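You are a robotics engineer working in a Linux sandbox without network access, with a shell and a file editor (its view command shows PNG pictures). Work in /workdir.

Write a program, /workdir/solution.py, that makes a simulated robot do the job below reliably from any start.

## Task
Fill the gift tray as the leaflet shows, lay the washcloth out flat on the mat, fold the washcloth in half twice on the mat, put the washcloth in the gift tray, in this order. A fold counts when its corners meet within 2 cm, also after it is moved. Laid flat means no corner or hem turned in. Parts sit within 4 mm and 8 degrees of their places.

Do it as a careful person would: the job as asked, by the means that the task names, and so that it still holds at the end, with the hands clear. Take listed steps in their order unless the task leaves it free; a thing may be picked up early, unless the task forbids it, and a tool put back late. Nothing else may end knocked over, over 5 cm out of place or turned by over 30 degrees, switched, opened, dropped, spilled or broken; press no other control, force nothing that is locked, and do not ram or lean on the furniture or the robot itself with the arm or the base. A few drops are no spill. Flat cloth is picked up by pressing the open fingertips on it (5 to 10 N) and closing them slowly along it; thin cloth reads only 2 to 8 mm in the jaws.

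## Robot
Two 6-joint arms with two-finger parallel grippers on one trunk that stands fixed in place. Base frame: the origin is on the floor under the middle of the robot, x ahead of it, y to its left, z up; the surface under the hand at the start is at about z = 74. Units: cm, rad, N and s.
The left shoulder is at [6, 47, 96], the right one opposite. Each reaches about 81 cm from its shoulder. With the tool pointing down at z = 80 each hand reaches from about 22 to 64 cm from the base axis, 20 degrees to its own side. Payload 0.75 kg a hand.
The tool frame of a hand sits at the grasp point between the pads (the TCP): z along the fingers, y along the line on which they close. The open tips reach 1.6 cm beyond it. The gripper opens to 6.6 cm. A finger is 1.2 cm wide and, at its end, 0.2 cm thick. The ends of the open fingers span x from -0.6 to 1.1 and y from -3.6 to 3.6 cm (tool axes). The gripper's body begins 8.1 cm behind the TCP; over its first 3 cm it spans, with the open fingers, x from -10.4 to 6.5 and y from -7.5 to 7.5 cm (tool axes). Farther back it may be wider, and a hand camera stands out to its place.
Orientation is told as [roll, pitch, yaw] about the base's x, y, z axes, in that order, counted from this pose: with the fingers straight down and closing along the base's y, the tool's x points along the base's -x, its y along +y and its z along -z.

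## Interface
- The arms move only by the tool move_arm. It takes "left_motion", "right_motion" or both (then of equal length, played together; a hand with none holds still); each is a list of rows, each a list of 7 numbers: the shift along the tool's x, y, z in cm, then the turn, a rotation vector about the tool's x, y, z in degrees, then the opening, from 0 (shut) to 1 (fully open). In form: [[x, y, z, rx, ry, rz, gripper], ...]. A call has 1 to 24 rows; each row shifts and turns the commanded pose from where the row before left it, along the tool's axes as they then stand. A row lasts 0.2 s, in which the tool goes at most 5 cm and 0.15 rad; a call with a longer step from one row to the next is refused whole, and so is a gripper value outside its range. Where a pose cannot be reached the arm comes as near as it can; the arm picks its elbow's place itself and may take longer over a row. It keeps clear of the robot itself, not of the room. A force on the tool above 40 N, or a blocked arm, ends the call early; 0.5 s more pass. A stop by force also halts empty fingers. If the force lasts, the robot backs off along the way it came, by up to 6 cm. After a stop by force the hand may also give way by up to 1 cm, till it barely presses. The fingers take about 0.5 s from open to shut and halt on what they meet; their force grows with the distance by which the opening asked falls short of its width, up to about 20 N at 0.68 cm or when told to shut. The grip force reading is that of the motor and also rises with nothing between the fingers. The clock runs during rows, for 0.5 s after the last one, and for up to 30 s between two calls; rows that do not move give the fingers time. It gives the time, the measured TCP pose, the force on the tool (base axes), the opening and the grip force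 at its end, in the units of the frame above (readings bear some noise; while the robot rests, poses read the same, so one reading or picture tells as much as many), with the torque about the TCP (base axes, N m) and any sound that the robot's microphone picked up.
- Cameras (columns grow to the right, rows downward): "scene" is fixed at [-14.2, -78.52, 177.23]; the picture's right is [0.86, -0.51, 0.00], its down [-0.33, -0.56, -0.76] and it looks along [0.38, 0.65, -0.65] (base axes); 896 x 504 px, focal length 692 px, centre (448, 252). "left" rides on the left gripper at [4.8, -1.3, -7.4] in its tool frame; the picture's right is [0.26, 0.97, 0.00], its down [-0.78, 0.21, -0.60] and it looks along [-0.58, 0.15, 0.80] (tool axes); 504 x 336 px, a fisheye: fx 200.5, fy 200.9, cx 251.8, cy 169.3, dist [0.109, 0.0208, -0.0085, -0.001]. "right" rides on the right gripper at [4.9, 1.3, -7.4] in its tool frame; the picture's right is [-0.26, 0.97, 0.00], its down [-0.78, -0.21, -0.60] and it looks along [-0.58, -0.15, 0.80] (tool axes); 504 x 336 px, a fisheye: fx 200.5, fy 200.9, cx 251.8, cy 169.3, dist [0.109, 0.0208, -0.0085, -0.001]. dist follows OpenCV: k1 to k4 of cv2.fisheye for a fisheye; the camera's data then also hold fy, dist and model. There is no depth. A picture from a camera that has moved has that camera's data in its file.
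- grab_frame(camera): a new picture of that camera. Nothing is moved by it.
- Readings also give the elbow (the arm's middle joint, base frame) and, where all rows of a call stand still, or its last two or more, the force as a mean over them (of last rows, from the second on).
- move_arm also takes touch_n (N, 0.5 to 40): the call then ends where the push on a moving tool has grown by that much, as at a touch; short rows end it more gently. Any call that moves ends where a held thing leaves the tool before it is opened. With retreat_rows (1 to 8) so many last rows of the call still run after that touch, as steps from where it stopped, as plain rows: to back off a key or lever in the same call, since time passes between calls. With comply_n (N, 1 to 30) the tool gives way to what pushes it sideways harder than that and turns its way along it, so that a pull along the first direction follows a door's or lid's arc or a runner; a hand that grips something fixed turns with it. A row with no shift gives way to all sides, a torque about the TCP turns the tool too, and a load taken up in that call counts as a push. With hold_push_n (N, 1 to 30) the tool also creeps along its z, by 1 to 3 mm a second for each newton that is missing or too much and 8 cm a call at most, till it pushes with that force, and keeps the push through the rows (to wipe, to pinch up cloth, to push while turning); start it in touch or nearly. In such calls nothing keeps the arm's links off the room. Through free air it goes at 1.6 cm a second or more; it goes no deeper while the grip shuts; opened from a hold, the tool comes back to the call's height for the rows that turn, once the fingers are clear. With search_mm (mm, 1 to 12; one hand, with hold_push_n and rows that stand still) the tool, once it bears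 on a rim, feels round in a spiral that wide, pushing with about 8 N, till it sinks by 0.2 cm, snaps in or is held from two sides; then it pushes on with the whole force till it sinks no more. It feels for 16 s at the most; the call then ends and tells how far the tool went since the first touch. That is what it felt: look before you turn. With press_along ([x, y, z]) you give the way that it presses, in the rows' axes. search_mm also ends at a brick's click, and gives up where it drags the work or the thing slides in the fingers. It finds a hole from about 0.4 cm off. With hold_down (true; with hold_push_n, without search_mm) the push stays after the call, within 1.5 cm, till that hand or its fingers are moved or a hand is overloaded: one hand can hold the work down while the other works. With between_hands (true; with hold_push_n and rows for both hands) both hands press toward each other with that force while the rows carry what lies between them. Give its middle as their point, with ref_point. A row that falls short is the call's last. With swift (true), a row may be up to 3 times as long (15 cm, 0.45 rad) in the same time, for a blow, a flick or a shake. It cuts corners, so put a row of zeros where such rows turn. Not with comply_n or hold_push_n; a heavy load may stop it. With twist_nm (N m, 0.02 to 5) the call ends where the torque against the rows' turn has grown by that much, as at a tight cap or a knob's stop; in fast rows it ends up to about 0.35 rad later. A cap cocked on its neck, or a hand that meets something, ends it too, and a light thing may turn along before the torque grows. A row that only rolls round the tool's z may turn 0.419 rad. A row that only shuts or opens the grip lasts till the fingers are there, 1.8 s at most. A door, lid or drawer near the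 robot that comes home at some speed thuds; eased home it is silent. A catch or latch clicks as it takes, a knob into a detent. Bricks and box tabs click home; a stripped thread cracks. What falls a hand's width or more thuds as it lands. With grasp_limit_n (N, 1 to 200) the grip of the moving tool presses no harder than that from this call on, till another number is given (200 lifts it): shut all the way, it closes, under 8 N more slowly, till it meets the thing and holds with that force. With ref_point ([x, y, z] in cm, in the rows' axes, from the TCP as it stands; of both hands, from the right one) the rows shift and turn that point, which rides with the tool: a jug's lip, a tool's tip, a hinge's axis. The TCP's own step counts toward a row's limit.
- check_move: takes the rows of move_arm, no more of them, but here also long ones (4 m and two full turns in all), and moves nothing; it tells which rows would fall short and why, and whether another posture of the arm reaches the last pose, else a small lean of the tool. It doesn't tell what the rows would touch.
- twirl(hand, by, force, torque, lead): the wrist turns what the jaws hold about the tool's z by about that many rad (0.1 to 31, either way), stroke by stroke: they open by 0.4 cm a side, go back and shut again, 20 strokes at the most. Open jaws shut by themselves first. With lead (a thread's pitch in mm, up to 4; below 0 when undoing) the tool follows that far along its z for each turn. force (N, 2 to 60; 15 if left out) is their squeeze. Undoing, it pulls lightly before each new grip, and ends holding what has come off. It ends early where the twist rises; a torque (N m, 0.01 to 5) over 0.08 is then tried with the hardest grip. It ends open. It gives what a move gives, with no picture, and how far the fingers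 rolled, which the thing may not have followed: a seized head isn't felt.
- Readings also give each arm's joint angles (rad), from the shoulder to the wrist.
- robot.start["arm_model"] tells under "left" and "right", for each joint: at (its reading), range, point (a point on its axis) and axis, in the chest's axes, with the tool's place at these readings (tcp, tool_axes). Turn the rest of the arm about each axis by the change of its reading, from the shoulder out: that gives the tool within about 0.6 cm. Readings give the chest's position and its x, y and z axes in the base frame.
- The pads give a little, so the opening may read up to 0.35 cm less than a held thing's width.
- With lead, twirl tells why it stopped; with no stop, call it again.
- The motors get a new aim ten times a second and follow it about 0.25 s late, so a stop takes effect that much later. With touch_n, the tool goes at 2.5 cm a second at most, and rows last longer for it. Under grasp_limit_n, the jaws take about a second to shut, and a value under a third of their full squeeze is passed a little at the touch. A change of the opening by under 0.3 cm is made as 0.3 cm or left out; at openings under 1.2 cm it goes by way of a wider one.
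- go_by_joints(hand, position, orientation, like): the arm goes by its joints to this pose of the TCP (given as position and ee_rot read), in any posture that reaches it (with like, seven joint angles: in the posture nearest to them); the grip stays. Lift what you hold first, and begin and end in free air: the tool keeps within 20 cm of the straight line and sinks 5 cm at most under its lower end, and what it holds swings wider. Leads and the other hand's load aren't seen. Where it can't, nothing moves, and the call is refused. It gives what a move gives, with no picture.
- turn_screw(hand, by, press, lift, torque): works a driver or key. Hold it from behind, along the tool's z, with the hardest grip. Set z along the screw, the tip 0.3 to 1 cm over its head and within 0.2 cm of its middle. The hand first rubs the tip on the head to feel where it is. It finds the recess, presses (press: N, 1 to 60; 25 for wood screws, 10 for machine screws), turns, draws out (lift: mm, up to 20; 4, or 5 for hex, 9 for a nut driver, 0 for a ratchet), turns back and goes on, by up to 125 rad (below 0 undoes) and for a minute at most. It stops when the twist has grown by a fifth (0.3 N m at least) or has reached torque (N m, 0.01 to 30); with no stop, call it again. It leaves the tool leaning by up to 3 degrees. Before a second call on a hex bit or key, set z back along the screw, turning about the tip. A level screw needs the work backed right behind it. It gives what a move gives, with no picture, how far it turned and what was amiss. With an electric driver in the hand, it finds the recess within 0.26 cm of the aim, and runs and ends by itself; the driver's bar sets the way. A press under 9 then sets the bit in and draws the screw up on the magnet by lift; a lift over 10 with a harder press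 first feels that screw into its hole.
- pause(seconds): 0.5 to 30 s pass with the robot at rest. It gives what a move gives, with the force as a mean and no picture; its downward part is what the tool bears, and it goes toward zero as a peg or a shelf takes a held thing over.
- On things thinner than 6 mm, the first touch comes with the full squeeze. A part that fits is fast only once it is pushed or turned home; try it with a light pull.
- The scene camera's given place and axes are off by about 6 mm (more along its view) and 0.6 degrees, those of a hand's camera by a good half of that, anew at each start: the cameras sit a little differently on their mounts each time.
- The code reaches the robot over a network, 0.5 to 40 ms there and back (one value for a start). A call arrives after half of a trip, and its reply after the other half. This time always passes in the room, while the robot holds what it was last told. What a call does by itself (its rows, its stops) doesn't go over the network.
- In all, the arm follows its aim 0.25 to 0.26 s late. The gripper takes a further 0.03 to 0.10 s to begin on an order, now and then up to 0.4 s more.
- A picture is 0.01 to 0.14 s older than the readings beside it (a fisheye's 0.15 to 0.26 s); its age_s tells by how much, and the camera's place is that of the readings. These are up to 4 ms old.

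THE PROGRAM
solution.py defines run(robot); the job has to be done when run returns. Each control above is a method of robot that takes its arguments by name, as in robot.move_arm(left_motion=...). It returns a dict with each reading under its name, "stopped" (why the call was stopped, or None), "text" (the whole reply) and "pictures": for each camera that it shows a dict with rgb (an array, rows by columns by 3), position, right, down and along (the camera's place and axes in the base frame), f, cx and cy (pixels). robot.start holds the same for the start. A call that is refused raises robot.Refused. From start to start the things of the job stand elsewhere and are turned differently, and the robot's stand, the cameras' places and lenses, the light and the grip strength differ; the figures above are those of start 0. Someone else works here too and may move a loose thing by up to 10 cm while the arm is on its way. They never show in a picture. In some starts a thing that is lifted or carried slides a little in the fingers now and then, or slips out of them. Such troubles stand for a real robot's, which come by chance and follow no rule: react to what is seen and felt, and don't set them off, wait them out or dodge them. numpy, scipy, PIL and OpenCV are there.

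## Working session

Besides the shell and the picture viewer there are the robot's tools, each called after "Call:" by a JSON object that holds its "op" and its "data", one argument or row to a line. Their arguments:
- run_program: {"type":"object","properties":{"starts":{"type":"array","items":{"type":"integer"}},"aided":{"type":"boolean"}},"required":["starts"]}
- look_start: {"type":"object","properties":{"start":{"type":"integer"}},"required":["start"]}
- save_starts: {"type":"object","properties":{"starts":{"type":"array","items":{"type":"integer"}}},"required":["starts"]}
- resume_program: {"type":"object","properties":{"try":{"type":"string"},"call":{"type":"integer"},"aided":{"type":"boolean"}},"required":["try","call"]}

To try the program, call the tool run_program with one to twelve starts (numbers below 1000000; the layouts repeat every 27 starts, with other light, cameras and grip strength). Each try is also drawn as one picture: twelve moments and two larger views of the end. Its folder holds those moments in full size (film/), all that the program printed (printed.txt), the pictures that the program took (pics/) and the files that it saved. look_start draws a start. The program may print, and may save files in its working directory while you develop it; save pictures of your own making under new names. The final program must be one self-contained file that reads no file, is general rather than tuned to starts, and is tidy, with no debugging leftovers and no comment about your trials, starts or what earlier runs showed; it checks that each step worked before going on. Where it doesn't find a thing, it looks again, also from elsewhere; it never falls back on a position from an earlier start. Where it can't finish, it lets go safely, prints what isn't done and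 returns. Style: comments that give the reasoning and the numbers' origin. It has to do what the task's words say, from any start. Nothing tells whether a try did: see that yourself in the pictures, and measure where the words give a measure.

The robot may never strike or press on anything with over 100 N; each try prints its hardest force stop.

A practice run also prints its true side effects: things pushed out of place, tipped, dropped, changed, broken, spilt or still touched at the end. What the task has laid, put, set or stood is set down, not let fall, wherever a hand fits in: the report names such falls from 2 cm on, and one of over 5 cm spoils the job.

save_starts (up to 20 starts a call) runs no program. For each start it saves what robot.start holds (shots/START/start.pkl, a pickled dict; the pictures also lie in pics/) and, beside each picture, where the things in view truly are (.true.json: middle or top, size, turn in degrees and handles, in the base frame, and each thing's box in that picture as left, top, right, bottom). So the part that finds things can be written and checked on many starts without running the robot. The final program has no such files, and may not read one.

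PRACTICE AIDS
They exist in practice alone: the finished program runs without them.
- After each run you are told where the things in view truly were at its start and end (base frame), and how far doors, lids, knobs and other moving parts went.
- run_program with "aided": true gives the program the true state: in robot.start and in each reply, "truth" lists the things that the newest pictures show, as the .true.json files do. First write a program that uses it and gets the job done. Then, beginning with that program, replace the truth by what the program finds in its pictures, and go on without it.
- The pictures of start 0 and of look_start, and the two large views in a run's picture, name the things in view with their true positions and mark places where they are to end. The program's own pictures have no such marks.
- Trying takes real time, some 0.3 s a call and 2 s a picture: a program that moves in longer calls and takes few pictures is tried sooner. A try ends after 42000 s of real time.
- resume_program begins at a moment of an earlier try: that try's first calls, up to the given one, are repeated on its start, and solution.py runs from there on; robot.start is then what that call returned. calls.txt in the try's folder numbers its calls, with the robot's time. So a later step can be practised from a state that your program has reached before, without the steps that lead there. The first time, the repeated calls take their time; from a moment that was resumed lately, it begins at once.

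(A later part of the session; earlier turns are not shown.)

```bash
cd /workdir && ls -la . src dev runs | head -150 && wc -l src/*.py
```

```text
.:
total 180
drwxr-xr-x   8 agent agent   4096 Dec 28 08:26 .
drwxr-xr-x  22 root  root    4096 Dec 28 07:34 ..
drwxr-xr-x   2 agent agent   4096 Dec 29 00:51 dev
drwxr-xr-x   2 agent agent   4096 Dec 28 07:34 pics
drwxr-xr-x 111 agent agent   4096 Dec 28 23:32 runs
drwxr-xr-x  62 agent agent   4096 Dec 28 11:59 shots
-rw-r--r--   1 agent agent 139056 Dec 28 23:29 solution.py
drwxr-xr-x   2 agent agent   4096 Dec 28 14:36 src
drwxr-xr-x   3 agent agent   4096 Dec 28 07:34 start0

dev:
total 239432
drwxr-xr-x 2 agent agent      4096 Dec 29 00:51 .
drwxr-xr-x 8 agent agent      4096 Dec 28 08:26 ..
-rwxr-xr-x 1 agent agent       201 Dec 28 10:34 build.sh
-rw-r--r-- 1 agent agent 218359603 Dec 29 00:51 cache_corners.pkl
-rw-r--r-- 1 agent agent      3224 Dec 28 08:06 cal1.py
-rw-r--r-- 1 agent agent     33107 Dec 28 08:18 cal2.pkl
-rw-r--r-- 1 agent agent       789 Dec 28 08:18 cal2.py
-rw-r--r-- 1 agent agent      1415 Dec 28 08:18 cal3.py
-rwxr-xr-x 1 agent agent       474 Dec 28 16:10 cl.sh
-rw-r--r-- 1 agent agent   2234420 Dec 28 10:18 col.pkl
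-rw-r--r-- 1 agent agent      2687 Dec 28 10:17 col.py
-rw-r--r-- 1 agent agent      6732 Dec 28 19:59 e10.py
-rw-r--r-- 1 agent agent     12625 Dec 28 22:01 e11.py
-rw-r--r-- 1 agent agent      6278 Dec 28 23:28 e12.py
-rw-r--r-- 1 agent agent      2287 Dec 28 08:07 e2.py
-rw-r--r-- 1 agent agent      2343 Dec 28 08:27 e3.py
-rw-r--r-- 1 agent agent      7563 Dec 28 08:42 e4.py
-rw-r--r-- 1 agent agent      8346 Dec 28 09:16 e5.py
-rw-r--r-- 1 agent agent      2105 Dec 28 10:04 e6.py
-rw-r--r-- 1 agent agent       353 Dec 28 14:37 e7.py
-rw-r--r-- 1 agent agent      4295 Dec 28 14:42 e8.py
-rw-r--r-- 1 agent agent      9963 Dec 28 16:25 e9.py
-rw-r--r-- 1 agent agent      3085 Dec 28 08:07 explib.py
-rw-r--r-- 1 agent agent      2264 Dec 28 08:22 fing.py
-rw-r--r-- 1 agent agent      3441 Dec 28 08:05 geo.py
-rw-r--r-- 1 agent agent      1190 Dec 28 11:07 jt.py
-rw-r--r-- 1 agent agent      2125 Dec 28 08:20 lay.py
-rw-r--r-- 1 agent agent      1090 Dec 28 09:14 lay2.py
-rw-r--r-- 1 agent agent      1469 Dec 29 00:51 lay_fit.py
-rw-r--r-- 1 agent agent      1999 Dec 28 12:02 log.py
-rw-r--r-- 1 agent agent   4156320 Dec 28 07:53 m0.png
-rw-r--r-- 1 agent agent   4169337 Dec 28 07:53 m12.png
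-rw-r--r-- 1 agent agent   4022237 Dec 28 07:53 m18.png
-rw-r--r-- 1 agent agent   4098342 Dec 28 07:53 m24.png
-rw-r--r-- 1 agent agent   4119469 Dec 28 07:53 m6.png
-rw-r--r-- 1 agent agent      2174 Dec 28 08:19 meas.py
-rw-r--r-- 1 agent agent       974 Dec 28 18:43 mkres.py
-rw-r--r-- 1 agent agent      2087 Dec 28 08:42 mock.py
-rw-r--r-- 1 agent agent       464 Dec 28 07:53 mont.py
-rw-r--r-- 1 agent agent       776 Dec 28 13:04 mv.py
-rw-r--r-- 1 agent agent     11324 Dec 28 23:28 old_i_fold_020.py
-rw-r--r-- 1 agent agent       672 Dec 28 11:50 ov.py
-rw-r--r-- 1 agent agent      1184 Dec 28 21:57 p1.py
-rw-r--r-- 1 agent agent       230 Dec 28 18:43 pk.txt
-rw-r--r-- 1 agent agent      2315 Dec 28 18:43 r1.py
-rw-r--r-- 1 agent agent      2373 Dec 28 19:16 r2.py
-rw-r--r-- 1 agent agent      3545 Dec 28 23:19 rd.py
-rw-r--r-- 1 agent agent      1702 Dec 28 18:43 res.py
-rw-r--r-- 1 agent agent       541 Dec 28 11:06 s.py
-rw-r--r-- 1 agent agent       817 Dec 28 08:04 sheet.py
-rw-r--r-- 1 agent agent       579 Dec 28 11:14 show.py
-rw-r--r-- 1 agent agent      4656 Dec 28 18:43 state.py
-rw-r--r-- 1 agent agent      1178 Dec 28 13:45 sw.py
-rw-r--r-- 1 agent agent      1856 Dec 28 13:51 t_ask.py
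-rw-r--r-- 1 agent agent       984 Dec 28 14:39 t_balm.py
-rw-r--r-- 1 agent agent       574 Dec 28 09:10 t_cal.py
-rw-r--r-- 1 agent agent       482 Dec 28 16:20 t_call.py
-rw-r--r-- 1 agent agent       838 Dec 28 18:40 t_carry.py
-rw-r--r-- 1 agent agent      1328 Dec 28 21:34 t_e10.py
-rw-r--r-- 1 agent agent      2085 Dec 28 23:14 t_e11.py
-rw-r--r-- 1 agent agent      2440 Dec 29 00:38 t_e12.py
-rw-r--r-- 1 agent agent      1767 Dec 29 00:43 t_f1.py
-rw-r--r-- 1 agent agent      1484 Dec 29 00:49 t_f2.py
-rw-r--r-- 1 agent agent       495 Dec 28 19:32 t_film.py
-rw-r--r-- 1 agent agent       859 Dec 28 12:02 t_find.py
-rw-r--r-- 1 agent agent       687 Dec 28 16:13 t_flat.py
-rw-r--r-- 1 agent agent       721 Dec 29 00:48 t_hang.py
-rw-r--r-- 1 agent agent      1581 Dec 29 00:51 t_lay0.py
-rw-r--r-- 1 agent agent      1051 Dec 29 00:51 t_lay1.py
-rw-r--r-- 1 agent agent       865 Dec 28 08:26 t_mat.py
-rw-r--r-- 1 agent agent      1121 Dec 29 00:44 t_mc.py
-rw-r--r-- 1 agent agent      3880 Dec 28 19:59 t_mock10.py
-rw-r--r-- 1 agent agent      3872 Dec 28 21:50 t_mock11.py
-rw-r--r-- 1 agent agent      3906 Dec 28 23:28 t_mock12.py
-rw-r--r-- 1 agent agent      1110 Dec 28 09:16 t_mock5.py
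-rw-r--r-- 1 agent agent      3170 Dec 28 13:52 t_mock7.py
-rw-r--r-- 1 agent agent      3488 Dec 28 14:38 t_mock8.py
-rw-r--r-- 1 agent agent      3539 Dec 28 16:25 t_mock9.py
-rw-r--r-- 1 agent agent      1434 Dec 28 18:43 t_mockr.py
-rw-r--r-- 1 agent agent       884 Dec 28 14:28 t_out.py
-rw-r--r-- 1 agent agent       815 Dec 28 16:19 t_pk.py
-rw-r--r-- 1 agent agent      1400 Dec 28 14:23 t_plan.py
-rw-r--r-- 1 agent agent      1383 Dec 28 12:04 t_refit.py
-rw-r--r-- 1 agent agent       859 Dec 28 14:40 t_stock.py
-rw-r--r-- 1 agent agent      1435 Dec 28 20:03 t_traylay.py
-rw-r--r-- 1 agent agent      1484 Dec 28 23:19 t_zoom.py
-rw-r--r-- 1 agent agent      1524 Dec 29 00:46 t_zoom2.py
-rw-r--r-- 1 agent agent       330 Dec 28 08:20 truth.py
-rw-r--r-- 1 agent agent       652 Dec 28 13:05 tt.py
-rw-r--r-- 1 agent agent   1572062 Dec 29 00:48 v.png
-rw-r--r-- 1 agent agent   2005039 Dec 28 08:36 v1.png
-rw-r--r-- 1 agent agent      2517 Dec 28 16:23 xc.py

runs:
total 444
drwxr-xr-x 111 agent agent 4096 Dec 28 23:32 .
drwxr-xr-x   8 agent agent 4096 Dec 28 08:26 ..
drwxr-xr-x   4 agent agent 4096 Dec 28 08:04 003_start0
drwxr-xr-x   4 agent agent 4096 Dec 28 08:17 004_start15
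drwxr-xr-x   4 agent agent 4096 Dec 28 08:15 004_start16
drwxr-xr-x   4 agent agent 4096 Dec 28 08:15 004_start2
drwxr-xr-x   4 agent agent 4096 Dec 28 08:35 005_start0
drwxr-xr-x   4 agent agent 4096 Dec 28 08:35 005_start3
drwxr-xr-x   4 agent agent 4096 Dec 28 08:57 006_start1
drwxr-xr-x   4 agent agent 4096 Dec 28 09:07 006_start13
drwxr-xr-x   4 agent agent 4096 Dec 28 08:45 006_start16
drwxr-xr-x   4 agent agent 4096 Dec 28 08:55 006_start18
drwxr-xr-x   4 agent agent 4096 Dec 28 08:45 006_start2
drwxr-xr-x   4 agent agent 4096 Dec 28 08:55 006_start20
drwxr-xr-x   4 agent agent 4096 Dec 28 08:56 006_start22
drwxr-xr-x   4 agent agent 4096 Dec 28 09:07 006_start26
drwxr-xr-x   4 agent agent 4096 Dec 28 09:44 007_start1
drwxr-xr-x   4 agent agent 4096 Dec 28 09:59 007_start13
drwxr-xr-x   4 agent agent 4096 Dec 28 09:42 007_start16
drwxr-xr-x   4 agent agent 4096 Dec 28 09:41 007_start18
drwxr-xr-x   4 agent agent 4096 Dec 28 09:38 007_start2
drwxr-xr-x   4 agent agent 4096 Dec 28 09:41 007_start20
drwxr-xr-x   4 agent agent 4096 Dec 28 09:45 007_start22
drwxr-xr-x   4 agent agent 4096 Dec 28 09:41 007_start24
drwxr-xr-x   4 agent agent 4096 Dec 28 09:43 007_start26
drwxr-xr-x   4 agent agent 4096 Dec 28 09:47 007_start4
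drwxr-xr-x   4 agent agent 4096 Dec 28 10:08 008_start3
drwxr-xr-x   4 agent agent 4096 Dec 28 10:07 008_start7
drwxr-xr-x   4 agent agent 4096 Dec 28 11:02 009_start1
drwxr-xr-x   4 agent agent 4096 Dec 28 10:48 009_start12
drwxr-xr-x   4 agent agent 4096 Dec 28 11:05 009_start2
drwxr-xr-x   4 agent agent 4096 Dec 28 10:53 009_start7
drwxr-xr-x   4 agent agent 4096 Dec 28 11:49 010_start54
drwxr-xr-x   4 agent agent 4096 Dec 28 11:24 010_start57
drwxr-xr-x   4 agent agent 4096 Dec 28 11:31 010_start60
drwxr-xr-x   4 agent agent 4096 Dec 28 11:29 010_start66
drwxr-xr-x   4 agent agent 4096 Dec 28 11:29 010_start72
drwxr-xr-x   4 agent agent 4096 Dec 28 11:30 010_start73
drwxr-xr-x   4 agent agent 4096 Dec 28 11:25 010_start74
drwxr-xr-x   4 agent agent 4096 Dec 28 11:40 010_start78
   441 src/a_core.py
   338 src/b_view.py
    97 src/c_shapes.py
   184 src/d_things.py
   493 src/e_bench.py
   310 src/f_tray.py
   110 src/g_outline.py
   329 src/h_spread.py
   193 src/i_fold.py
  2495 total
```

```bash
cd /workdir && cat src/i_fold.py
```

```text
# ---------------------------------------------------------------------------
# Folding the cloth and putting it into the tray
# ---------------------------------------------------------------------------

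AHEAD = np.array([1.0, 0.0, 0.0])
# The half that comes to lie on top has the shorter way, so the first fold's line lies
# a little nearer to it. The layers of a fold lie 0.6 cm apart, so the second fold leaves
# the inner one pi * 0.6 = 1.9 cm too long. A slant of the first fold moves half of that
# to the strip's other end, and the four corners then meet within 1.3 cm.
FOLD_SHIFT, FOLD_SKEW = -0.3, 0.36


def middles_of(corners):
    return (corners + np.roll(corners, 1, axis=0)) / 2


class Folder(Spreader):
    """A fold is made by pinching the cloth on the fold's line and lifting it, so that
    both halves hang down equally long, and laying it down trailing."""

    def __init__(self, robot):
        super().__init__(robot)
        self.cloth_at, self.held, self.misses = None, [], 0
        self.chance = np.random.default_rng(0)

    def easiest_pinch(self, arm, point, closing, opening=PINCH):
        """Of the two yaws that close along a direction, the one with the more upright pose."""
        azimuth = arm.azimuth(point)
        yaws = sorted((azimuth + wrap(bearing(closing) + turn - azimuth) for turn in (90, -90)), key=lambda yaw: abs(yaw - azimuth))
        found = [(self.pinch_pose(arm, point, yaw, opening), yaw) for yaw in yaws]
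        return min(((M, yaw) for M, yaw in found if M is not None), key=lambda pair: lean_of(pair[0]), default=None)

    def still_there(self, view, corners):
        """Whether a picture shows the cloth's edges within 0.8 cm of a figure's sides."""
        x, y, z, dx, dy, _ = polyline(corners, 1.0).T
        points, outward = np.c_[x, y, z], 0.8 * np.c_[dy, -dx, 0 * z]
        shown = (view.at(view.clear, points + outward) > 0.99) & (view.at(view.clear, points - outward) > 0.99)
        right = view.at(view.mask("cloth"), points - outward) - view.at(view.mask("cloth"), points + outward) > 0.5
        say("still there", shown.sum(), right[shown].mean() if shown.any() else None)
        return shown.any() and right[shown].mean() > 0.6

    def pinch_on(self, targets, corners, opening=PINCH, depth=PRESS):
        self.go({arm: [self.above(arm, M)] for arm, M in targets.items()}, openings={arm: opening for arm in targets})
        if not self.still_there(self.look(next(iter(targets))), corners):
            raise Lost("the washcloth is no longer where it was")
        return self.press_and_close(targets, depth)

    def side_pinches(self, corners):
        """Poses and yaws for pinching both side hems on the line of the first fold, or None."""
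        middles, plan = middles_of(corners), {}
        for arm in self.arms:
            k = np.argmax(arm.side * middles[:, 1])
            inward = unit(middles[k - 2] - middles[k])
            shift = FOLD_SHIFT + (FOLD_SKEW if arm is self.folding_arm() else -FOLD_SKEW)
            point = np.r_[(middles[k] + 1.5 * inward + shift * AHEAD)[:2], MAT_TOP + CLOTH_LAYER]
            plan[arm] = self.easiest_pinch(arm, point, np.cross(inward, UP))
        return plan if all(plan.values()) else None

    def take_sides(self, corners):
        """Pinches both side hems; returns the middle, span, swing and yaws of the hold."""
        plan = self.side_pinches(corners)
        self.pinch_on({arm: M for arm, (M, _) in plan.items()}, corners)
        if min(arm.width for arm in self.arms) < CLOTH_LAYER:
            raise Lost("a hand missed the washcloth")
        left, right = (tips_of(M) for M, _ in plan.values())
        return (left + right) / 2, norm(left - right), wrap(bearing(left - right) - 90), {arm: yaw for arm, (_, yaw) in plan.items()}

    def slide(self, corners):
        """Slides the flat cloth to its place; it is stiff enough to be pushed."""
        middle, span, swing, yaws = self.take_sides(corners)
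        self.cloth_at, self.held = self.cloth_centre(), []
        start = self.abreast(middle + 0.7 * UP, span, swing, yaws)
        end = self.abreast(self.cloth_at + 0.9 * UP, span, 0, {arm: yaw - swing for arm, yaw in yaws.items()})
        self.go({arm: start[arm] + end[arm] for arm in self.arms}, 5, free=False)
        self.release(self.arms)

    def spread(self):
        """Returns the corners of the cloth, once it lies flat on the mat."""
        best, stalled, slides = 0.0, 0, 0
        for _ in range(30):
            outline = self.find_cloth()
            corners = outline.box()[0]
            flat = self.lies_flat(outline) and self.side_pinches(corners)
            if flat and self.on_mat(corners):
                return corners
            best, stalled = (outline.area, 0) if outline.area > best + 30 else (best, stalled + 1)
            try:
                slides = slides + 1 if flat and slides < 2 else 0
                if slides:
                    self.slide(corners)
                else:
                    self.lay_again(outline, stalled > 3 and best < 780)
                    self.misses = 0
                    if stalled > 3:
                        best, stalled = 0.0, 0
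            except Lost as reason:
                say("LOST", reason)
                self.put_down()
        raise Trouble("the washcloth could not be laid out flat")

    def folding_arm(self):
        """The hand that makes the second fold, from its own side."""
        return self.nearest(self.mat[:3, 3])

    def fold_once(self, corners):
        middle, span, swing, yaws = self.take_sides(corners)
        length = CLOTH_SIDE / 2 - PINCH / 2
        lifts = [self.abreast(middle + height * UP, span, swing, yaws) for height in (3, length + 3)]
        self.go({arm: lifts[0][arm] + lifts[1][arm] for arm in self.arms}, 12, free=False)
        # The strip ends as near to the folding hand as the mat and the robot's plate allow.
        x, y = self.mat[:2, 3]
        end = np.array([max(44, x - 2.5), np.clip(4.5 * self.folding_arm().side, y - 3.2, y + 3.2), MAT_TOP])
        holds = {arm: (arm.side * span / 2 * heading(90), yaws[arm] - swing) for arm in self.arms}
        self.cloth_at = end - 6 * AHEAD
        self.go(self.lay_paths(holds, end, AHEAD, length, 7), 12, free=False)
        self.release(self.arms, AHEAD)

    # ---- the second fold

    def corner_seen(self, arm, near, first, second, z):
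        """The corner of the cloth near a point, where its edges face two directions:
        as far out as the layers reach within 5 cm of it."""
        outline = Outline([self.look(arm)], (near[:2] - 9, near[:2] + 9), z)
        spots = (outline.points[outline.real] - near) @ np.c_[first, second]
        if outline.area > 20 and len(spots) > 20:
            tip = spots[spots.sum(1).argmax()]
            reach = np.percentile(spots[norm(spots - tip) < 5], 90, axis=0)
            if norm(reach) < 5:
                return np.r_[(near + reach[0] * first + reach[1] * second)[:2], MAT_TOP]
        raise Lost("the washcloth is no longer where it was")

    @staticmethod
    def scooping(arm, point, inward, tilt):
        """A pose whose jaws close along a direction, with the fingers tilted that way."""
        yaw = arm.azimuth(point) + wrap(bearing(inward) + 90 - arm.azimuth(point), 180)
        return arm.leaning(arm.hand(point, yaw, tilt, bearing(inward), TIPS), TIPS)

    @staticmethod
    def bearing_down(arm, M, opening, floor):
        """A pose lowered till the lower fingertip presses on a floor with about 10 N. Against
        a table the arm gives 1 cm to 22 N at 45 cm from its shoulder, and to 10 N at 58 cm."""
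        lowest = apply(M, [[x, side * opening / 2, TIP] for x in (-0.1, 0.9) for side in (1, -1)])[:, 2].min()
        depth = np.clip(0.45 * (norm((M[:3, 3] - arm.shoulder)[:2]) / 45) ** 3, 0.35, 0.9)
        return raised(M, floor - depth - lowest)

    def fold_again(self, corners):
        """Takes both layers at one end of the strip, with the outer finger on the mat, and lays
        them on the other end. Returns the open corner and the directions that its edges face."""
        arm, inset, opening, outside, tilt = self.folding_arm(), 5.5, 4.6, 0.7, 11
        other, middles = self.other(arm), middles_of(corners)
        k = np.argmax(arm.side * middles[:, 1])
        way = unit(middles[k - 2] - middles[k])
        out = arm.side * np.cross(way, UP)
        start, goal = (corners[np.argmax(corners @ (out + side * way))] for side in (-1, 1))
        watch = other.viewing(goal, 30, -other.side * 60, 12, 5)
        self.go({arm: [self.scooping(arm, start - 2 * out + 2 * way + 12 * UP, way, 0)], other: [watch]},
                openings={arm: opening, other: FULL_OPEN})
        start = self.corner_seen(arm, start, -way, out, MAT_TOP + 0.6)
        point = start - inset * out + (opening / 2 - outside) * way
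        M = self.scooping(arm, point, way, tilt)
        self.stage("before", start=start, d=way, h=-out)
        self.go({arm: [raised(M, 3.0)]}, 15)
        self.go({arm: [raised(M, 2.0)]}, 5)
        self.go({arm: [self.bearing_down(arm, M, opening, MAT_TOP)]}, 4, free=False)
        self.stage("pressed")
        self.grip(arm, 0)
        self.stage("shut")
        self.go({arm: [self.scooping(arm, point + way + 4.5 * UP, way, tilt)]}, 8)
        self.stage("lifted")
        if arm.width < 1.5 * CLOTH_LAYER:
            raise Lost("the pinch did not take both layers")
        # The pinch has drawn the strip along by about 2 cm.
        goal = self.corner_seen(other, goal - 2 * way, way, out, MAT_TOP + 0.7)
        self.stage("goal", goal=goal)
        self.make_way(other, pose(goal))
        steps = self.arc()
        end = goal - inset * out
        self.go({arm: [self.scooping(arm, end + along * way + height * UP, way, 0) for along, height in steps[:-1]]}, 9)
        self.stage("over")
        self.go({arm: [self.scooping(arm, end + steps[-1][0] * way + steps[-1][1] * UP, way, 0)]}, 5)
        self.stage("down")
        self.cloth_at = goal - 7.5 * (way + out)
        self.release([arm], way, 3.5)
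        self.stage("released")
        return goal, way, out

    def arc(self):
        return (-21, 8), (-15, 10.5), (-7.9, 9.5), (-4.1, 6), (-2.6, 2.6)

    def stage(self, *a, **k):
        pass
```

```bash
cd /workdir && cat dev/e12.py
```

```text
# ---- skewed first fold, one-hand second fold, carries: experiments ----
LIMIT = 470
class TimeUp(Exception): pass
def cloth_truth():
    w = LOG.truth['washcloth']; return apply(G, w['own_corners']), w['lies_open']
def report(tag, **k):
    C, o = cloth_truth(); LOG.note('state', name=tag, C=C, open=o, B=apply(G, LOG.truth['washcloth']['corners']), centre=apply(G, LOG.truth['washcloth']['centre']), **k); return C
def gaps(C): return np.sort(cdist(C[:, :2], C[:, :2])[np.triu_indices(4, 1)]).round(2)
_see = Spreader.see_cloth
def see_cloth(self):
    if LOG.time > LIMIT and not self.late: raise TimeUp()
    n = LOG.n; o = _see(self); LOG.note('outline', first=n, points=o.points, real=o.real, truth=cloth_truth()); report('seen'); return o
Spreader.see_cloth = see_cloth
Folder.late = False
def stage(self, tag, arm=None, **k):
    arm = arm or self.folding_arm(); report(tag, tip=tips_of(arm.tool), w=arm.width, F=arm.force, lean=round(lean_of(arm.tool)), **k)
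Folder.stage = stage
ARCS = [((-21, 8), (-15, 10.5), (-7.9, 9.5), (-4.1, 6), (-2.6, 2.6)), ((-21, 8.5), (-15, 11.8), (-7.5, 10.3), (-3.8, 6.3), (-2.6, 2.6))]
def close_ups(p, diag):
    corner = cloth_truth()[0].mean(0)
    for turn in (-30, 30):
        yaw = bearing(-diag) + turn
        for arm in sorted(p.arms, key=lambda arm: abs(wrap(bearing(-diag) - arm.azimuth(corner)))):
            M = arm.viewing(corner, 17, yaw, 0, 42)
            if M is not None and lean_of(M) < 25 and tips_of(M)[2] > MAT_TOP + 3.2:
                p.rise(p.other(arm)); p.make_way(p.other(arm), pose((0, -arm.side * 30, 0))); p.go({arm: [M]}, openings={arm: FULL_OPEN}); p.look(arm); report('closeup'); break
def carry(p, way, out, kind):
    arm = p.right; C = cloth_truth()[0]; corner = np.r_[((C @ way).max() * way + (C @ out).max() * out)[:2], MAT_TOP]; diag = unit(way + out)
    if norm((corner - arm.shoulder)[:2]) > 62 and norm((corner - p.left.shoulder)[:2]) < 60: arm = p.left
    p.rise(p.other(arm)); p.rise(arm); p.make_way(p.other(arm), pose((0, -arm.side * 30, 0)))
    st = lambda tag: p.stage(tag, arm, kind=kind)
    if kind == 0:
        point = corner - 2.5 * diag; plan = p.easiest_pinch(arm, point, np.cross(UP, diag), FULL_OPEN)
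        if plan is None: return
        M, yaw = plan; length, outward, low = 19.0, diag, 0.3
        def at(point, tilt): return p.carrying(arm, point, yaw)
        p.go({arm: [p.above(arm, M)]}, openings={arm: FULL_OPEN}); p.look(arm); st('cbefore')
        p.go({arm: [raised(M, 3.2)]}, 15); p.go({arm: [raised(M, 2.4)]}, 5); p.go({arm: [p.bearing_down(arm, M, FULL_OPEN, MAT_TOP + 0.15)]}, 4, free=False); st('cpressed')
    else:
        steps = ((6.6, 10), (4.4, 15), (2.4, 24)) if kind == 3 else ((5.6, 12), (3.7, 17), (2.0, 26))
        outward = diag if kind == 3 else out; edge = corner - (0, 4, 7.5, 0)[kind] * way
        point = edge - (steps[0][0] / 2 - (0.0 if kind == 3 else 0.6)) * outward; length, low = (16.5 if kind == 3 else 11.5), 1.5
        def at(point, tilt): return p.scooping(arm, point, -outward, tilt)
        p.go({arm: [at(point + 12 * UP, 0)]}, openings={arm: steps[0][0]}); p.look(arm); st('cbefore')
        M = at(point, steps[0][1]); p.go({arm: [raised(M, 3.6)]}, 15); p.go({arm: [raised(M, 2.6)]}, 5)
        for W, tilt in steps:
            p.go({arm: [p.bearing_down(arm, at(point, tilt), W, MAT_TOP)]}, 4, openings={arm: W}, free=False); st('cpressed')
    p.grip(arm, 0); st('cshut')
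    def path(drag): return [at(point + along * outward + height * UP, tilt) for along, height, tilt in ((-length - drag, length + 4.5, 5), (1 - length - drag / 2, length - 0.5, 10), (-length / 3, length / 2 + 0.5, 20), (-1.0, 2.5 + low / 2, 25), (0, low, 25))]
    p.go({arm: path(-1)[::-1][1:]}, 12); st('chang'); LOG.grab_frame(camera='scene')
    p.go({arm: path(2)}, 10); st('claid')
    p.grip(arm, FULL_OPEN); st('copened'); shift = (kind > 0) * 1.5 * outward
    p.go({arm: [arm.leaning(shifted(arm.tool, shift + z * UP), TIPS) for z in (2.5, 11)]}, 12); st('cdone'); LOG.grab_frame(camera='scene'); p.look(arm)
def unfold(p, out):
    C = cloth_truth()[0]; tip = Tip(0, C[np.argmax(C[:, 2])] - 3.5 * out, out, (90, 90)); p.inside_tip = lambda tip, inset: np.r_[(tip.point - 0.6 * out)[:2], MAT_TOP + 1.2]
    def take_tip(arm, pinch):
        p.press_and_close({arm: pinch.tool})
        if arm.width < 0.12: raise Lost('unfold missed')
        return tips_of(pinch.tool)
    p.take_tip = take_tip
    try:
        options = [(o.cost, k, arm, o) for k, arm in enumerate(p.arms) for o in p.pinches(arm, tip)[:1]]
        if options: say('UNFOLD'); p.lay_from_one(*min(options)[2:])
    finally: del p.inside_tip, p.take_tip
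def cloth_main(p, lay):
    count = ORDER.index(lay) if lay in ORDER else lay
    for turn in itertools.count():
        p.late = False; corners = p.spread(); report('FLAT'); p.late = True; p.arc = lambda: ARCS[(count + turn) % 2]
        try:
            p.fold_once(corners)
            o = p.find_cloth(); corners, stray = o.box(); C = report('fold1', corners=corners, stray=stray, points=o.points, side=p.folding_arm().side, arc=(count + turn) % 2)
            if gaps(C)[1] > 4.5: raise Lost('bad fold 1')
            corner, way, out = p.fold_again(corners); LOG.grab_frame(camera='scene')
            o = p.find_cloth(); report('fold2', points=o.points, d=way, h=-out); close_ups(p, unit(way + out))
            for k in range(3):
                if gaps(cloth_truth()[0])[-1] > 3.6: break
                carry(p, way, out, (count + 3 * turn + k) % 4)
                if k == 1: close_ups(p, unit(way + out))
            if LOG.time > LIMIT - 80: return
            unfold(p, unit(way + out))
        except Lost as e:
            say('LOST', e); p.put_down()
ORDER = [1, 2, 4, 10, 11, 13, 15, 19, 26]
def main(robot):
    global G
    p = Folder(robot); p.mat, views = calibrate(p); lay = layout()
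    LOG.note('cal', mat=p.mat, errors={a.name: a.errors for a in p.arms}, mounts={a.name: a.mounts for a in p.arms})
    G = p.mat @ inv(upright(*LOG.truth['mat']['top'], 0))
    p.take_stock(views); audit(p, 'stock'); p.persist(p.things[TRAY], p.clear_mat)
    p.cloth_at = p.cloth_points.mean(0); p.cloth_points = np.zeros((0, 3))
    try: cloth_main(p, lay)
    except TimeUp: pass
run = logged(main)
```

```bash
cd /workdir && cat src/a_core.py
```

```text
import copy
import itertools

import cv2
import numpy as np
from scipy.ndimage import gaussian_filter1d, minimum_filter1d
from scipy.optimize import least_squares
from scipy.spatial.distance import cdist

TABLE = 74.0      # height of the table top; all heights are calibrated to it
TIP = 1.6         # the fingertips reach this far beyond the TCP
TIPS = np.array([0.4, 0.0, TIP])   # the middle between their ends, in the tool frame
FULL_OPEN = 6.6   # widest opening of the jaws
UP = np.array([0.0, 0.0, 1.0])
DOWN_AXES = np.diag([-1.0, 1.0, -1.0])   # tool axes at roll = pitch = yaw = 0


class Trouble(Exception):
    """A step did not work; the text says which."""


class Lost(Trouble):
    """A move, a grasp or a placing failed in a way that is worth another try."""


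# ---------------------------------------------------------------------------
# Poses (4 x 4 matrices, cm; angles named yaw or tilt are in degrees)
# ---------------------------------------------------------------------------

def rot(vector):
    return cv2.Rodrigues(np.array(vector, float))[0]


def rotvec(R):
    axis = np.array([R[2, 1] - R[1, 2], R[0, 2] - R[2, 0], R[1, 0] - R[0, 1]]) / 2
    sin, cos = np.linalg.norm(axis), (np.trace(R) - 1) / 2
    if cos < -0.9:
        return cv2.Rodrigues(np.ascontiguousarray(R))[0].ravel()
    return axis * (np.arctan2(sin, cos) / sin if sin > 1e-12 else 1.0)


def pose(position=(0, 0, 0), R=None):
    M = np.eye(4)
    M[:3, 3] = position
    if R is not None:
        M[:3, :3] = R
    return M


def spin(yaw):
    return rot(UP * np.radians(yaw))


def upright(x, y, z, yaw):
    return pose((x, y, z), spin(yaw))


def yaw_of(M):
    return bearing(M[:2, 0])


def bearing(v):
    return np.degrees(np.arctan2(v[1], v[0]))


def heading(yaw):
    return spin(yaw)[:, 0]


def wrap(angle, period=360.0):
    return (angle + period / 2) % period - period / 2


def unit(v):
    return v / np.maximum(np.linalg.norm(v, axis=-1, keepdims=True), 1e-9)


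def norm(v):
    return np.linalg.norm(v, axis=-1)


def inv(M):
    return pose(-M[:3, :3].T @ M[:3, 3], M[:3, :3].T)


def apply(M, points):
    return np.asarray(points, float) @ M[:3, :3].T + M[:3, 3]


def from_six(v):
    return pose(v[:3], rot(v[3:]))


def to_six(M):
    return np.r_[M[:3, 3], rotvec(M[:3, :3])]


def shifted(M, by):
    return pose(M[:3, 3] + by, M[:3, :3])


def raised(M, height):
    return shifted(M, UP * height)


def orthonormal(R):
    u, _, vt = np.linalg.svd(R)
    return u @ vt


def camera_pose(picture):
    axes = np.c_[picture["right"], picture["down"], picture["along"]]
    return pose(picture["position"], orthonormal(axes))


# ---------------------------------------------------------------------------
# Arms
# ---------------------------------------------------------------------------

JOINTS = [0, 1, 3, 4, 5, 6]   # the third of the seven readings is a dummy
HAND_LENGTH = 20.0            # wrist centre to TCP, from the arm model
WRIST_REACH = 59.3            # upper arm 30.6 + forearm 30, less a bend of the elbow
ELBOW_LIMIT = 2.47            # the arm silently stays short of bends over about 2.53 rad
# Friction and gravity leave each joint this far from its aim (rad) after a move
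# up (1) or down (-1) its range. They are first values; each arm refines them.
JOINT_LAG = {1: (-0.006, 0.002, 0.0, -0.005, -0.004, -0.008), -1: (0.006, 0.022, 0.02, 0.005, 0.006, 0.008)}
# The robot keeps these corners of the hand (fingers, rail, camera, back; tool
# axes) off its base plate. They and the limits come from check_move's answers.
HAND_CORNERS = np.array([[x, side * y, z] for side in (1, -1) for x, y, z in (
    (1.5, 3.6, 1.6), (2.2, 4.9, -1.0), (-1.6, 4.9, -1.0), (3.3, 7.4, -4.2), (-3.4, 7.4, -4.2), (6.6, 1.5, -6.4),
    (-9.8, 2.0, -9.5))])
PLATE_FRONT, PLATE_TOP = 18.7, 84.5


class Arm:
    """Kinematics and state of one arm.

    The readings come from the motors and are off by constant joint offsets.
    `nominal` maps joints to the pose that the robot reports and is commanded
    in; `true` maps them to where the hand really is, once calibrated.
    """

    def __init__(self, name, start):
        model = start["arm_model"][name]
        chest = np.array(start["chest position"])
        self.name = name
        self.side = 1 if name == "left" else -1
        self.rest = np.array(model["at"])[JOINTS]
        self.range = np.array(model["range"])[JOINTS]
        self.points = np.array(model["point"])[JOINTS] + chest
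        self.axes = unit(np.array(model["axis"])[JOINTS])
        self.home = pose(model["tcp"] + chest, orthonormal(np.array(model["tool_axes"]).T))
        self.shoulder = self.points[1]
        self.errors = np.zeros(18)   # joint offsets, camera mount, arm base
        self.lag = {way: np.array(lag) for way, lag in JOINT_LAG.items()}
        self.opening, self.view = 1.0, None
        self.read(start)
        self.lose_aim()
        self.mounts = [to_six(inv(self.nominal(self.q)) @ camera_pose(start["pictures"][name]))]

    def read(self, reply):
        roll, pitch, yaw = reply[self.name + "_ee_rot"]
        R = rot([0, 0, yaw]) @ rot([0, pitch, 0]) @ rot([roll, 0, 0]) @ DOWN_AXES
        # The pose is told to 0.1 mm, the joints only to 1 mrad: refine them.
        joints = np.array(reply[self.name + "_joint angles"])[JOINTS]
        self.q = self.invert(pose(reply[self.name + "_position"], R), joints)
        self.force = np.array(reply[self.name + "_contact_force"])
        self.width = reply[self.name + "_gripper_width"]
        self.squeeze = reply[self.name + "_gripper_force"]

    def chain(self, q):
        """Tool pose and its Jacobian by the product of the joints' turns."""
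        M, axes, points = np.eye(4), [], []
        for axis, point, angle in zip(self.axes, self.points, q - self.rest):
            axes.append(M[:3, :3] @ axis)
            points.append(apply(M, point))
            R = rot(axis * angle)
            M = M @ pose(point - R @ point, R)
        M = M @ self.home
        return M, np.vstack([np.cross(axes, M[:3, 3] - np.array(points)).T, np.array(axes).T])

    def nominal(self, q):
        return self.chain(q)[0]

    def invert(self, target, q):
        """Damped Newton steps from q to the joints of a nominal pose."""
        scale = np.r_[1, 1, 1, [HAND_LENGTH] * 3]
        for _ in range(40):
            M, J = self.chain(q)
            miss = scale * np.r_[target[:3, 3] - M[:3, 3], rotvec(target[:3, :3] @ M[:3, :3].T)]
            if np.abs(miss).max() < 1e-3:
                break
            J = J * scale[:, None]
            step = np.linalg.solve(J.T @ J + 0.05 * np.eye(6), J.T @ miss)
            q = q + step / max(1.0, np.abs(step).max() / 0.4)
        return q

    def base(self, errors):
        return pose(self.shoulder) @ from_six(errors[12:]) @ pose(-self.shoulder)

    def true(self, q, errors=None):
        errors = self.errors if errors is None else errors
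        return self.base(errors) @ self.nominal(q + errors[:6])

    def mount(self, errors=None):
        """True pose of the camera in the tool frame."""
        errors = self.errors if errors is None else errors
        return from_six(errors[6:12]) @ self.told_mount()

    def told_mount(self):
        return from_six(np.mean(self.mounts, axis=0))

    @property
    def tool(self):
        return self.true(self.q)

    pose = tool

    def solve(self, target, reach=WRIST_REACH):
        """Joints (elbow up, wrist unflipped) for a true pose, or None."""
        target = inv(self.base(self.errors)) @ target
        wrist = target[:3, 3] - HAND_LENGTH * target[:3, 2] - self.shoulder
        if norm(wrist) > reach:
            return None
        azimuth = np.radians(bearing(wrist))
        q = np.array([azimuth * self.axes[0, 2], 0.3, 1.4, 0.0, 1.2, 0.0])
        sideways = self.nominal(q)[:3, :2].T @ target[:3, 0]
        q[5] = np.arctan2(sideways[1], sideways[0]) * np.sign(self.axes[5] @ self.home[:3, 2])
        q = self.invert(target, q)
        if norm(to_six(inv(self.nominal(q)) @ target)) > 0.02:
            return None
        q = q - self.errors[:6]
        q[5] = wrap(q[5], 2 * np.pi)
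        inside = (q > self.range[:, 0] + 0.05) & (q < self.range[:, 1] - 0.05)
        # A nearly straight wrist would make the forearm spin: keep it bent.
        return q if inside.all() and q[4] > 0.15 and abs(q[3]) < 1.4 else None

    def meets_plate(self, M):
        x, y, z = apply(M, HAND_CORNERS).T
        # The arms' own feet stand on the plate and are taller.
        wall = np.where(np.abs(np.abs(y) - abs(self.shoulder[1])) < 12, PLATE_TOP + 6, PLATE_TOP)
        return ((x < PLATE_FRONT) & (z < wall)).any()

    def can(self, *poses):
        """Whether the arm reaches all these poses with some room to spare."""
        for M in poses:
            q = None if self.meets_plate(M) else self.solve(M, WRIST_REACH - 0.5)
            if q is None or q[2] > ELBOW_LIMIT:
                return False
        return True

    def azimuth(self, point):
        return bearing(np.asarray(point)[:2] - self.shoulder[:2])

    def hand(self, point, yaw, tilt=0.0, lean=None, held=(0, 0, 0)):
        """Tool pose with its point `held` at a place: fingers down and the camera
        looking along yaw, then tilted so that the fingers point toward the
        direction lean (away from the shoulder, if none is given)."""
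        lean = self.azimuth(point) if lean is None else lean
        R = rot(np.radians(tilt) * heading(lean - 90)) @ spin(yaw) @ DOWN_AXES
        return pose(np.array(point) - R @ held, R)

    def leaning(self, M, held=(0, 0, 0)):
        """A pose, tilted about a point of the tool as far as the arm needs to reach it."""
        point = apply(M, held)
        for tilt in np.radians(np.arange(0, 70, 2)):
            R = rot(tilt * heading(self.azimuth(point) - 90)) @ M[:3, :3]
            if norm(point - R @ held - HAND_LENGTH * R[:, 2] - self.shoulder) < WRIST_REACH - 1.5:
                break
        return pose(point - R @ held, R)

    def reaching(self, point, yaw, tilt=0.0, held=(0, 0, 0)):
        return self.leaning(self.hand(point, yaw, tilt, None, held), held)

    def viewing(self, point, distance, yaw, tilt=0.0, ahead=8.0):
        """A pose from which the camera sees a point so many degrees ahead of the
        fingers' direction. The fingers leave -8 to 18 degrees free."""
        for more in range(int(tilt), 75, 3):
            M = self.hand(point, yaw, more)
            sight = rot([0, -np.radians(ahead), 0])[:, 2]
            M[:3, 3] = point - M[:3, :3] @ (distance * sight + self.mount()[:3, 3])
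            if self.can(M):
                return M
        return None

    def lose_aim(self):
        """Rows count from the robot's aim, which is unknown at first and after a
        stop or a push. The next long free move shows it again."""
        self.aim, self.lost_aim = self.q - (self.lag[1] + self.lag[-1]) / 2, True

    def aim_for(self, q, q_from):
        """The aim that friction turns into the joints q, coming from q_from."""
        ways = [q - q_from > 0.002, q - q_from < -0.002]
        return q - np.select(ways, [self.lag[1], self.lag[-1]], self.q - self.aim)

    def learn(self, turned):
        """After a free move, joints that slid show their lag, or else the aim."""
        slid = np.abs(turned) > 0.03
        surplus = (self.q - self.aim - np.where(turned > 0, self.lag[1], self.lag[-1])) * slid
        if self.lost_aim or np.abs(surplus).max() > 0.04:
            self.aim, self.lost_aim = self.aim + surplus, slid.sum() < 5
        else:
            for way in self.lag:
                self.lag[way] += 0.25 * surplus * (np.sign(turned) == way)


def eased(count):
    """Shares of a path after each of so many rows, slower at both ends."""
    middle = np.arange(count) + 0.5
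    steps = np.minimum(1.0, np.minimum(middle, count - middle) / 1.5)
    return np.cumsum(steps) / steps.sum()


class Body:
    """Both arms: motion, grip and pictures."""

    def __init__(self, robot):
        self.robot = robot
        self.left, self.right = self.arms = [Arm(name, robot.start) for name in ("left", "right")]
        self.moved = False
        self.table_colour = {}

    def call(self, control, **arguments):
        try:
            reply = getattr(self.robot, control)(**arguments)
        except self.robot.Refused as refusal:
            raise Trouble(f"{control} was refused: {refusal}") from None
        for arm in self.arms:
            arm.read(reply)
        self.moved = control != "pause"
        return reply

    def pause(self, seconds=0.5):
        self.call("pause", seconds=seconds)

    @staticmethod
    def line(arm, start, end, count):
        """Rows for a straight way of the TCP. The orientation follows the
        joints, so that the wrist turns the way that its range allows."""
        first, last = arm.nominal(start), arm.nominal(end)
        rows, before = [], first
        for share in eased(count):
            M = arm.nominal(start + share * (end - start))
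            M[:3, 3] = first[:3, 3] + share * (last[:3, 3] - first[:3, 3])
            rows.append(to_six(inv(before) @ M))
            before = M
        return np.array(rows)

    def play(self, aims, speed=20.0, openings=None, **options):
        """Runs the arms together through their lists of aims; False if stopped."""
        rows = {arm: [] for arm in aims}
        for leg in range(len(next(iter(aims.values())))):
            for count in itertools.count(1):
                lines = [self.line(arm, ([arm.aim] + way)[leg], way[leg], count) for arm, way in aims.items()]
                steps = np.vstack(lines)
                # A row lasts 0.2 s and may turn by 0.15 rad.
                if norm(steps[:, :3]).max() <= speed * 0.2 and norm(steps[:, 3:]).max() <= 0.145:
                    break
            for arm, steps in zip(aims, lines):
                rows[arm].extend(steps)
        for arm, way in aims.items():
            if openings and arm in openings:
                arm.opening = float(np.clip(openings[arm] / FULL_OPEN, 0, 1))
            rows[arm] = [[*map(float, row[:3]), *map(float, np.degrees(row[3:])), arm.opening]
                         for row in rows[arm]]
            arm.aim = way[-1]
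        for first in range(0, len(rows[arm]), 24):
            motions = {arm.name + "_motion": rows[arm][first:first + 24] for arm in aims}
            reply = self.call("move_arm", **motions, **options)
            if reply["stopped"] or "out of reach" in reply["text"]:
                for arm in aims:
                    arm.lose_aim()
                return False
        return True

    def move_both(self, paths, speed=20.0, openings=None, free=True, **options):
        """Moves hands through lists of true poses; False if stopped on the way.
        `free` says that nothing but a light load acts on the hands at the end."""
        aims, last_start = {}, {}
        for arm, path in paths.items():
            joints = [arm.solve(M, WRIST_REACH + 0.7) for M in path]
            if any(q is None for q in joints):
                raise Lost(f"the {arm.name} hand cannot reach {path[-1][:3, 3].round()}")
            aims[arm] = [arm.aim_for(q, before) for q, before in zip(joints, [arm.q] + joints)]
            last_start[arm] = ([arm.q] + joints)[-2]
        arrived = self.play(aims, speed, openings, **options)
        if arrived and free:
            for arm in paths:
                arm.learn(arm.q - last_start[arm])
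        return arrived

    def move(self, arm, *path, speed=20.0, opening=None, **options):
        return self.move_both({arm: path}, speed, None if opening is None else {arm: opening}, **options)

    def creep(self, arm, target, point=(0, 0, 0), within=0.12, tries=3):
        """Corrects a pose in free air till a point of the tool is where the target
        has it. Every move scatters by about 1 mm, so less is a matter of luck."""
        def miss():
            return norm((apply(arm.tool, point) - apply(target, point)) * (1, 1, 0.5))

        for _ in range(tries):
            if miss() < within:
                break
            self.move(arm, target, speed=5.0)
        return miss()

    def push(self, arm, force, rows, opening=None, **options):
        """Presses straight down with a force for so many rows; then, if an
        opening is given, the jaws go to it while the push lasts."""
        motion = [[0.0] * 6 + [arm.opening]] * rows
        if opening is not None:
            arm.opening = opening / FULL_OPEN
            motion += [[0.0] * 6 + [arm.opening]] * 2
        reply = self.call("move_arm", **{arm.name + "_motion": motion}, hold_push_n=force,
                          press_along=(-arm.tool[2, :3]).tolist(), **options)
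        arm.lose_aim()
        return reply

    def grip(self, arms, opening, limit=200):
        """Sets the jaws of one or two hands; the second row lets them settle."""
        arms = arms if isinstance(arms, (list, tuple)) else [arms]
        for arm in arms:
            arm.opening = float(np.clip(opening / FULL_OPEN, 0, 1))
        motions = {arm.name + "_motion": [[0.0] * 6 + [arm.opening]] * 2 for arm in arms}
        self.call("move_arm", **motions, grasp_limit_n=limit)

    def look(self, arm):
        """A picture from a hand, with the calibrated pose of its camera."""
        if self.moved:
            self.pause()   # pictures are 0.26 s old, and the arm trails by as much
        picture = self.robot.grab_frame(camera=arm.name)["pictures"][arm.name]
        told = camera_pose(picture)
        if len(arm.mounts) < 6:
            arm.mounts.append(to_six(inv(arm.nominal(arm.q)) @ told))
        arm.q = arm.invert(told @ inv(arm.told_mount()), arm.q)
        view = View(picture, arm.tool @ arm.mount(), arm)
        if arm.name not in self.table_colour:
            self.table_colour[arm.name] = view.find_table_colour()
        view.balance(self.table_colour[arm.name])
        arm.view = view
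        return view
```

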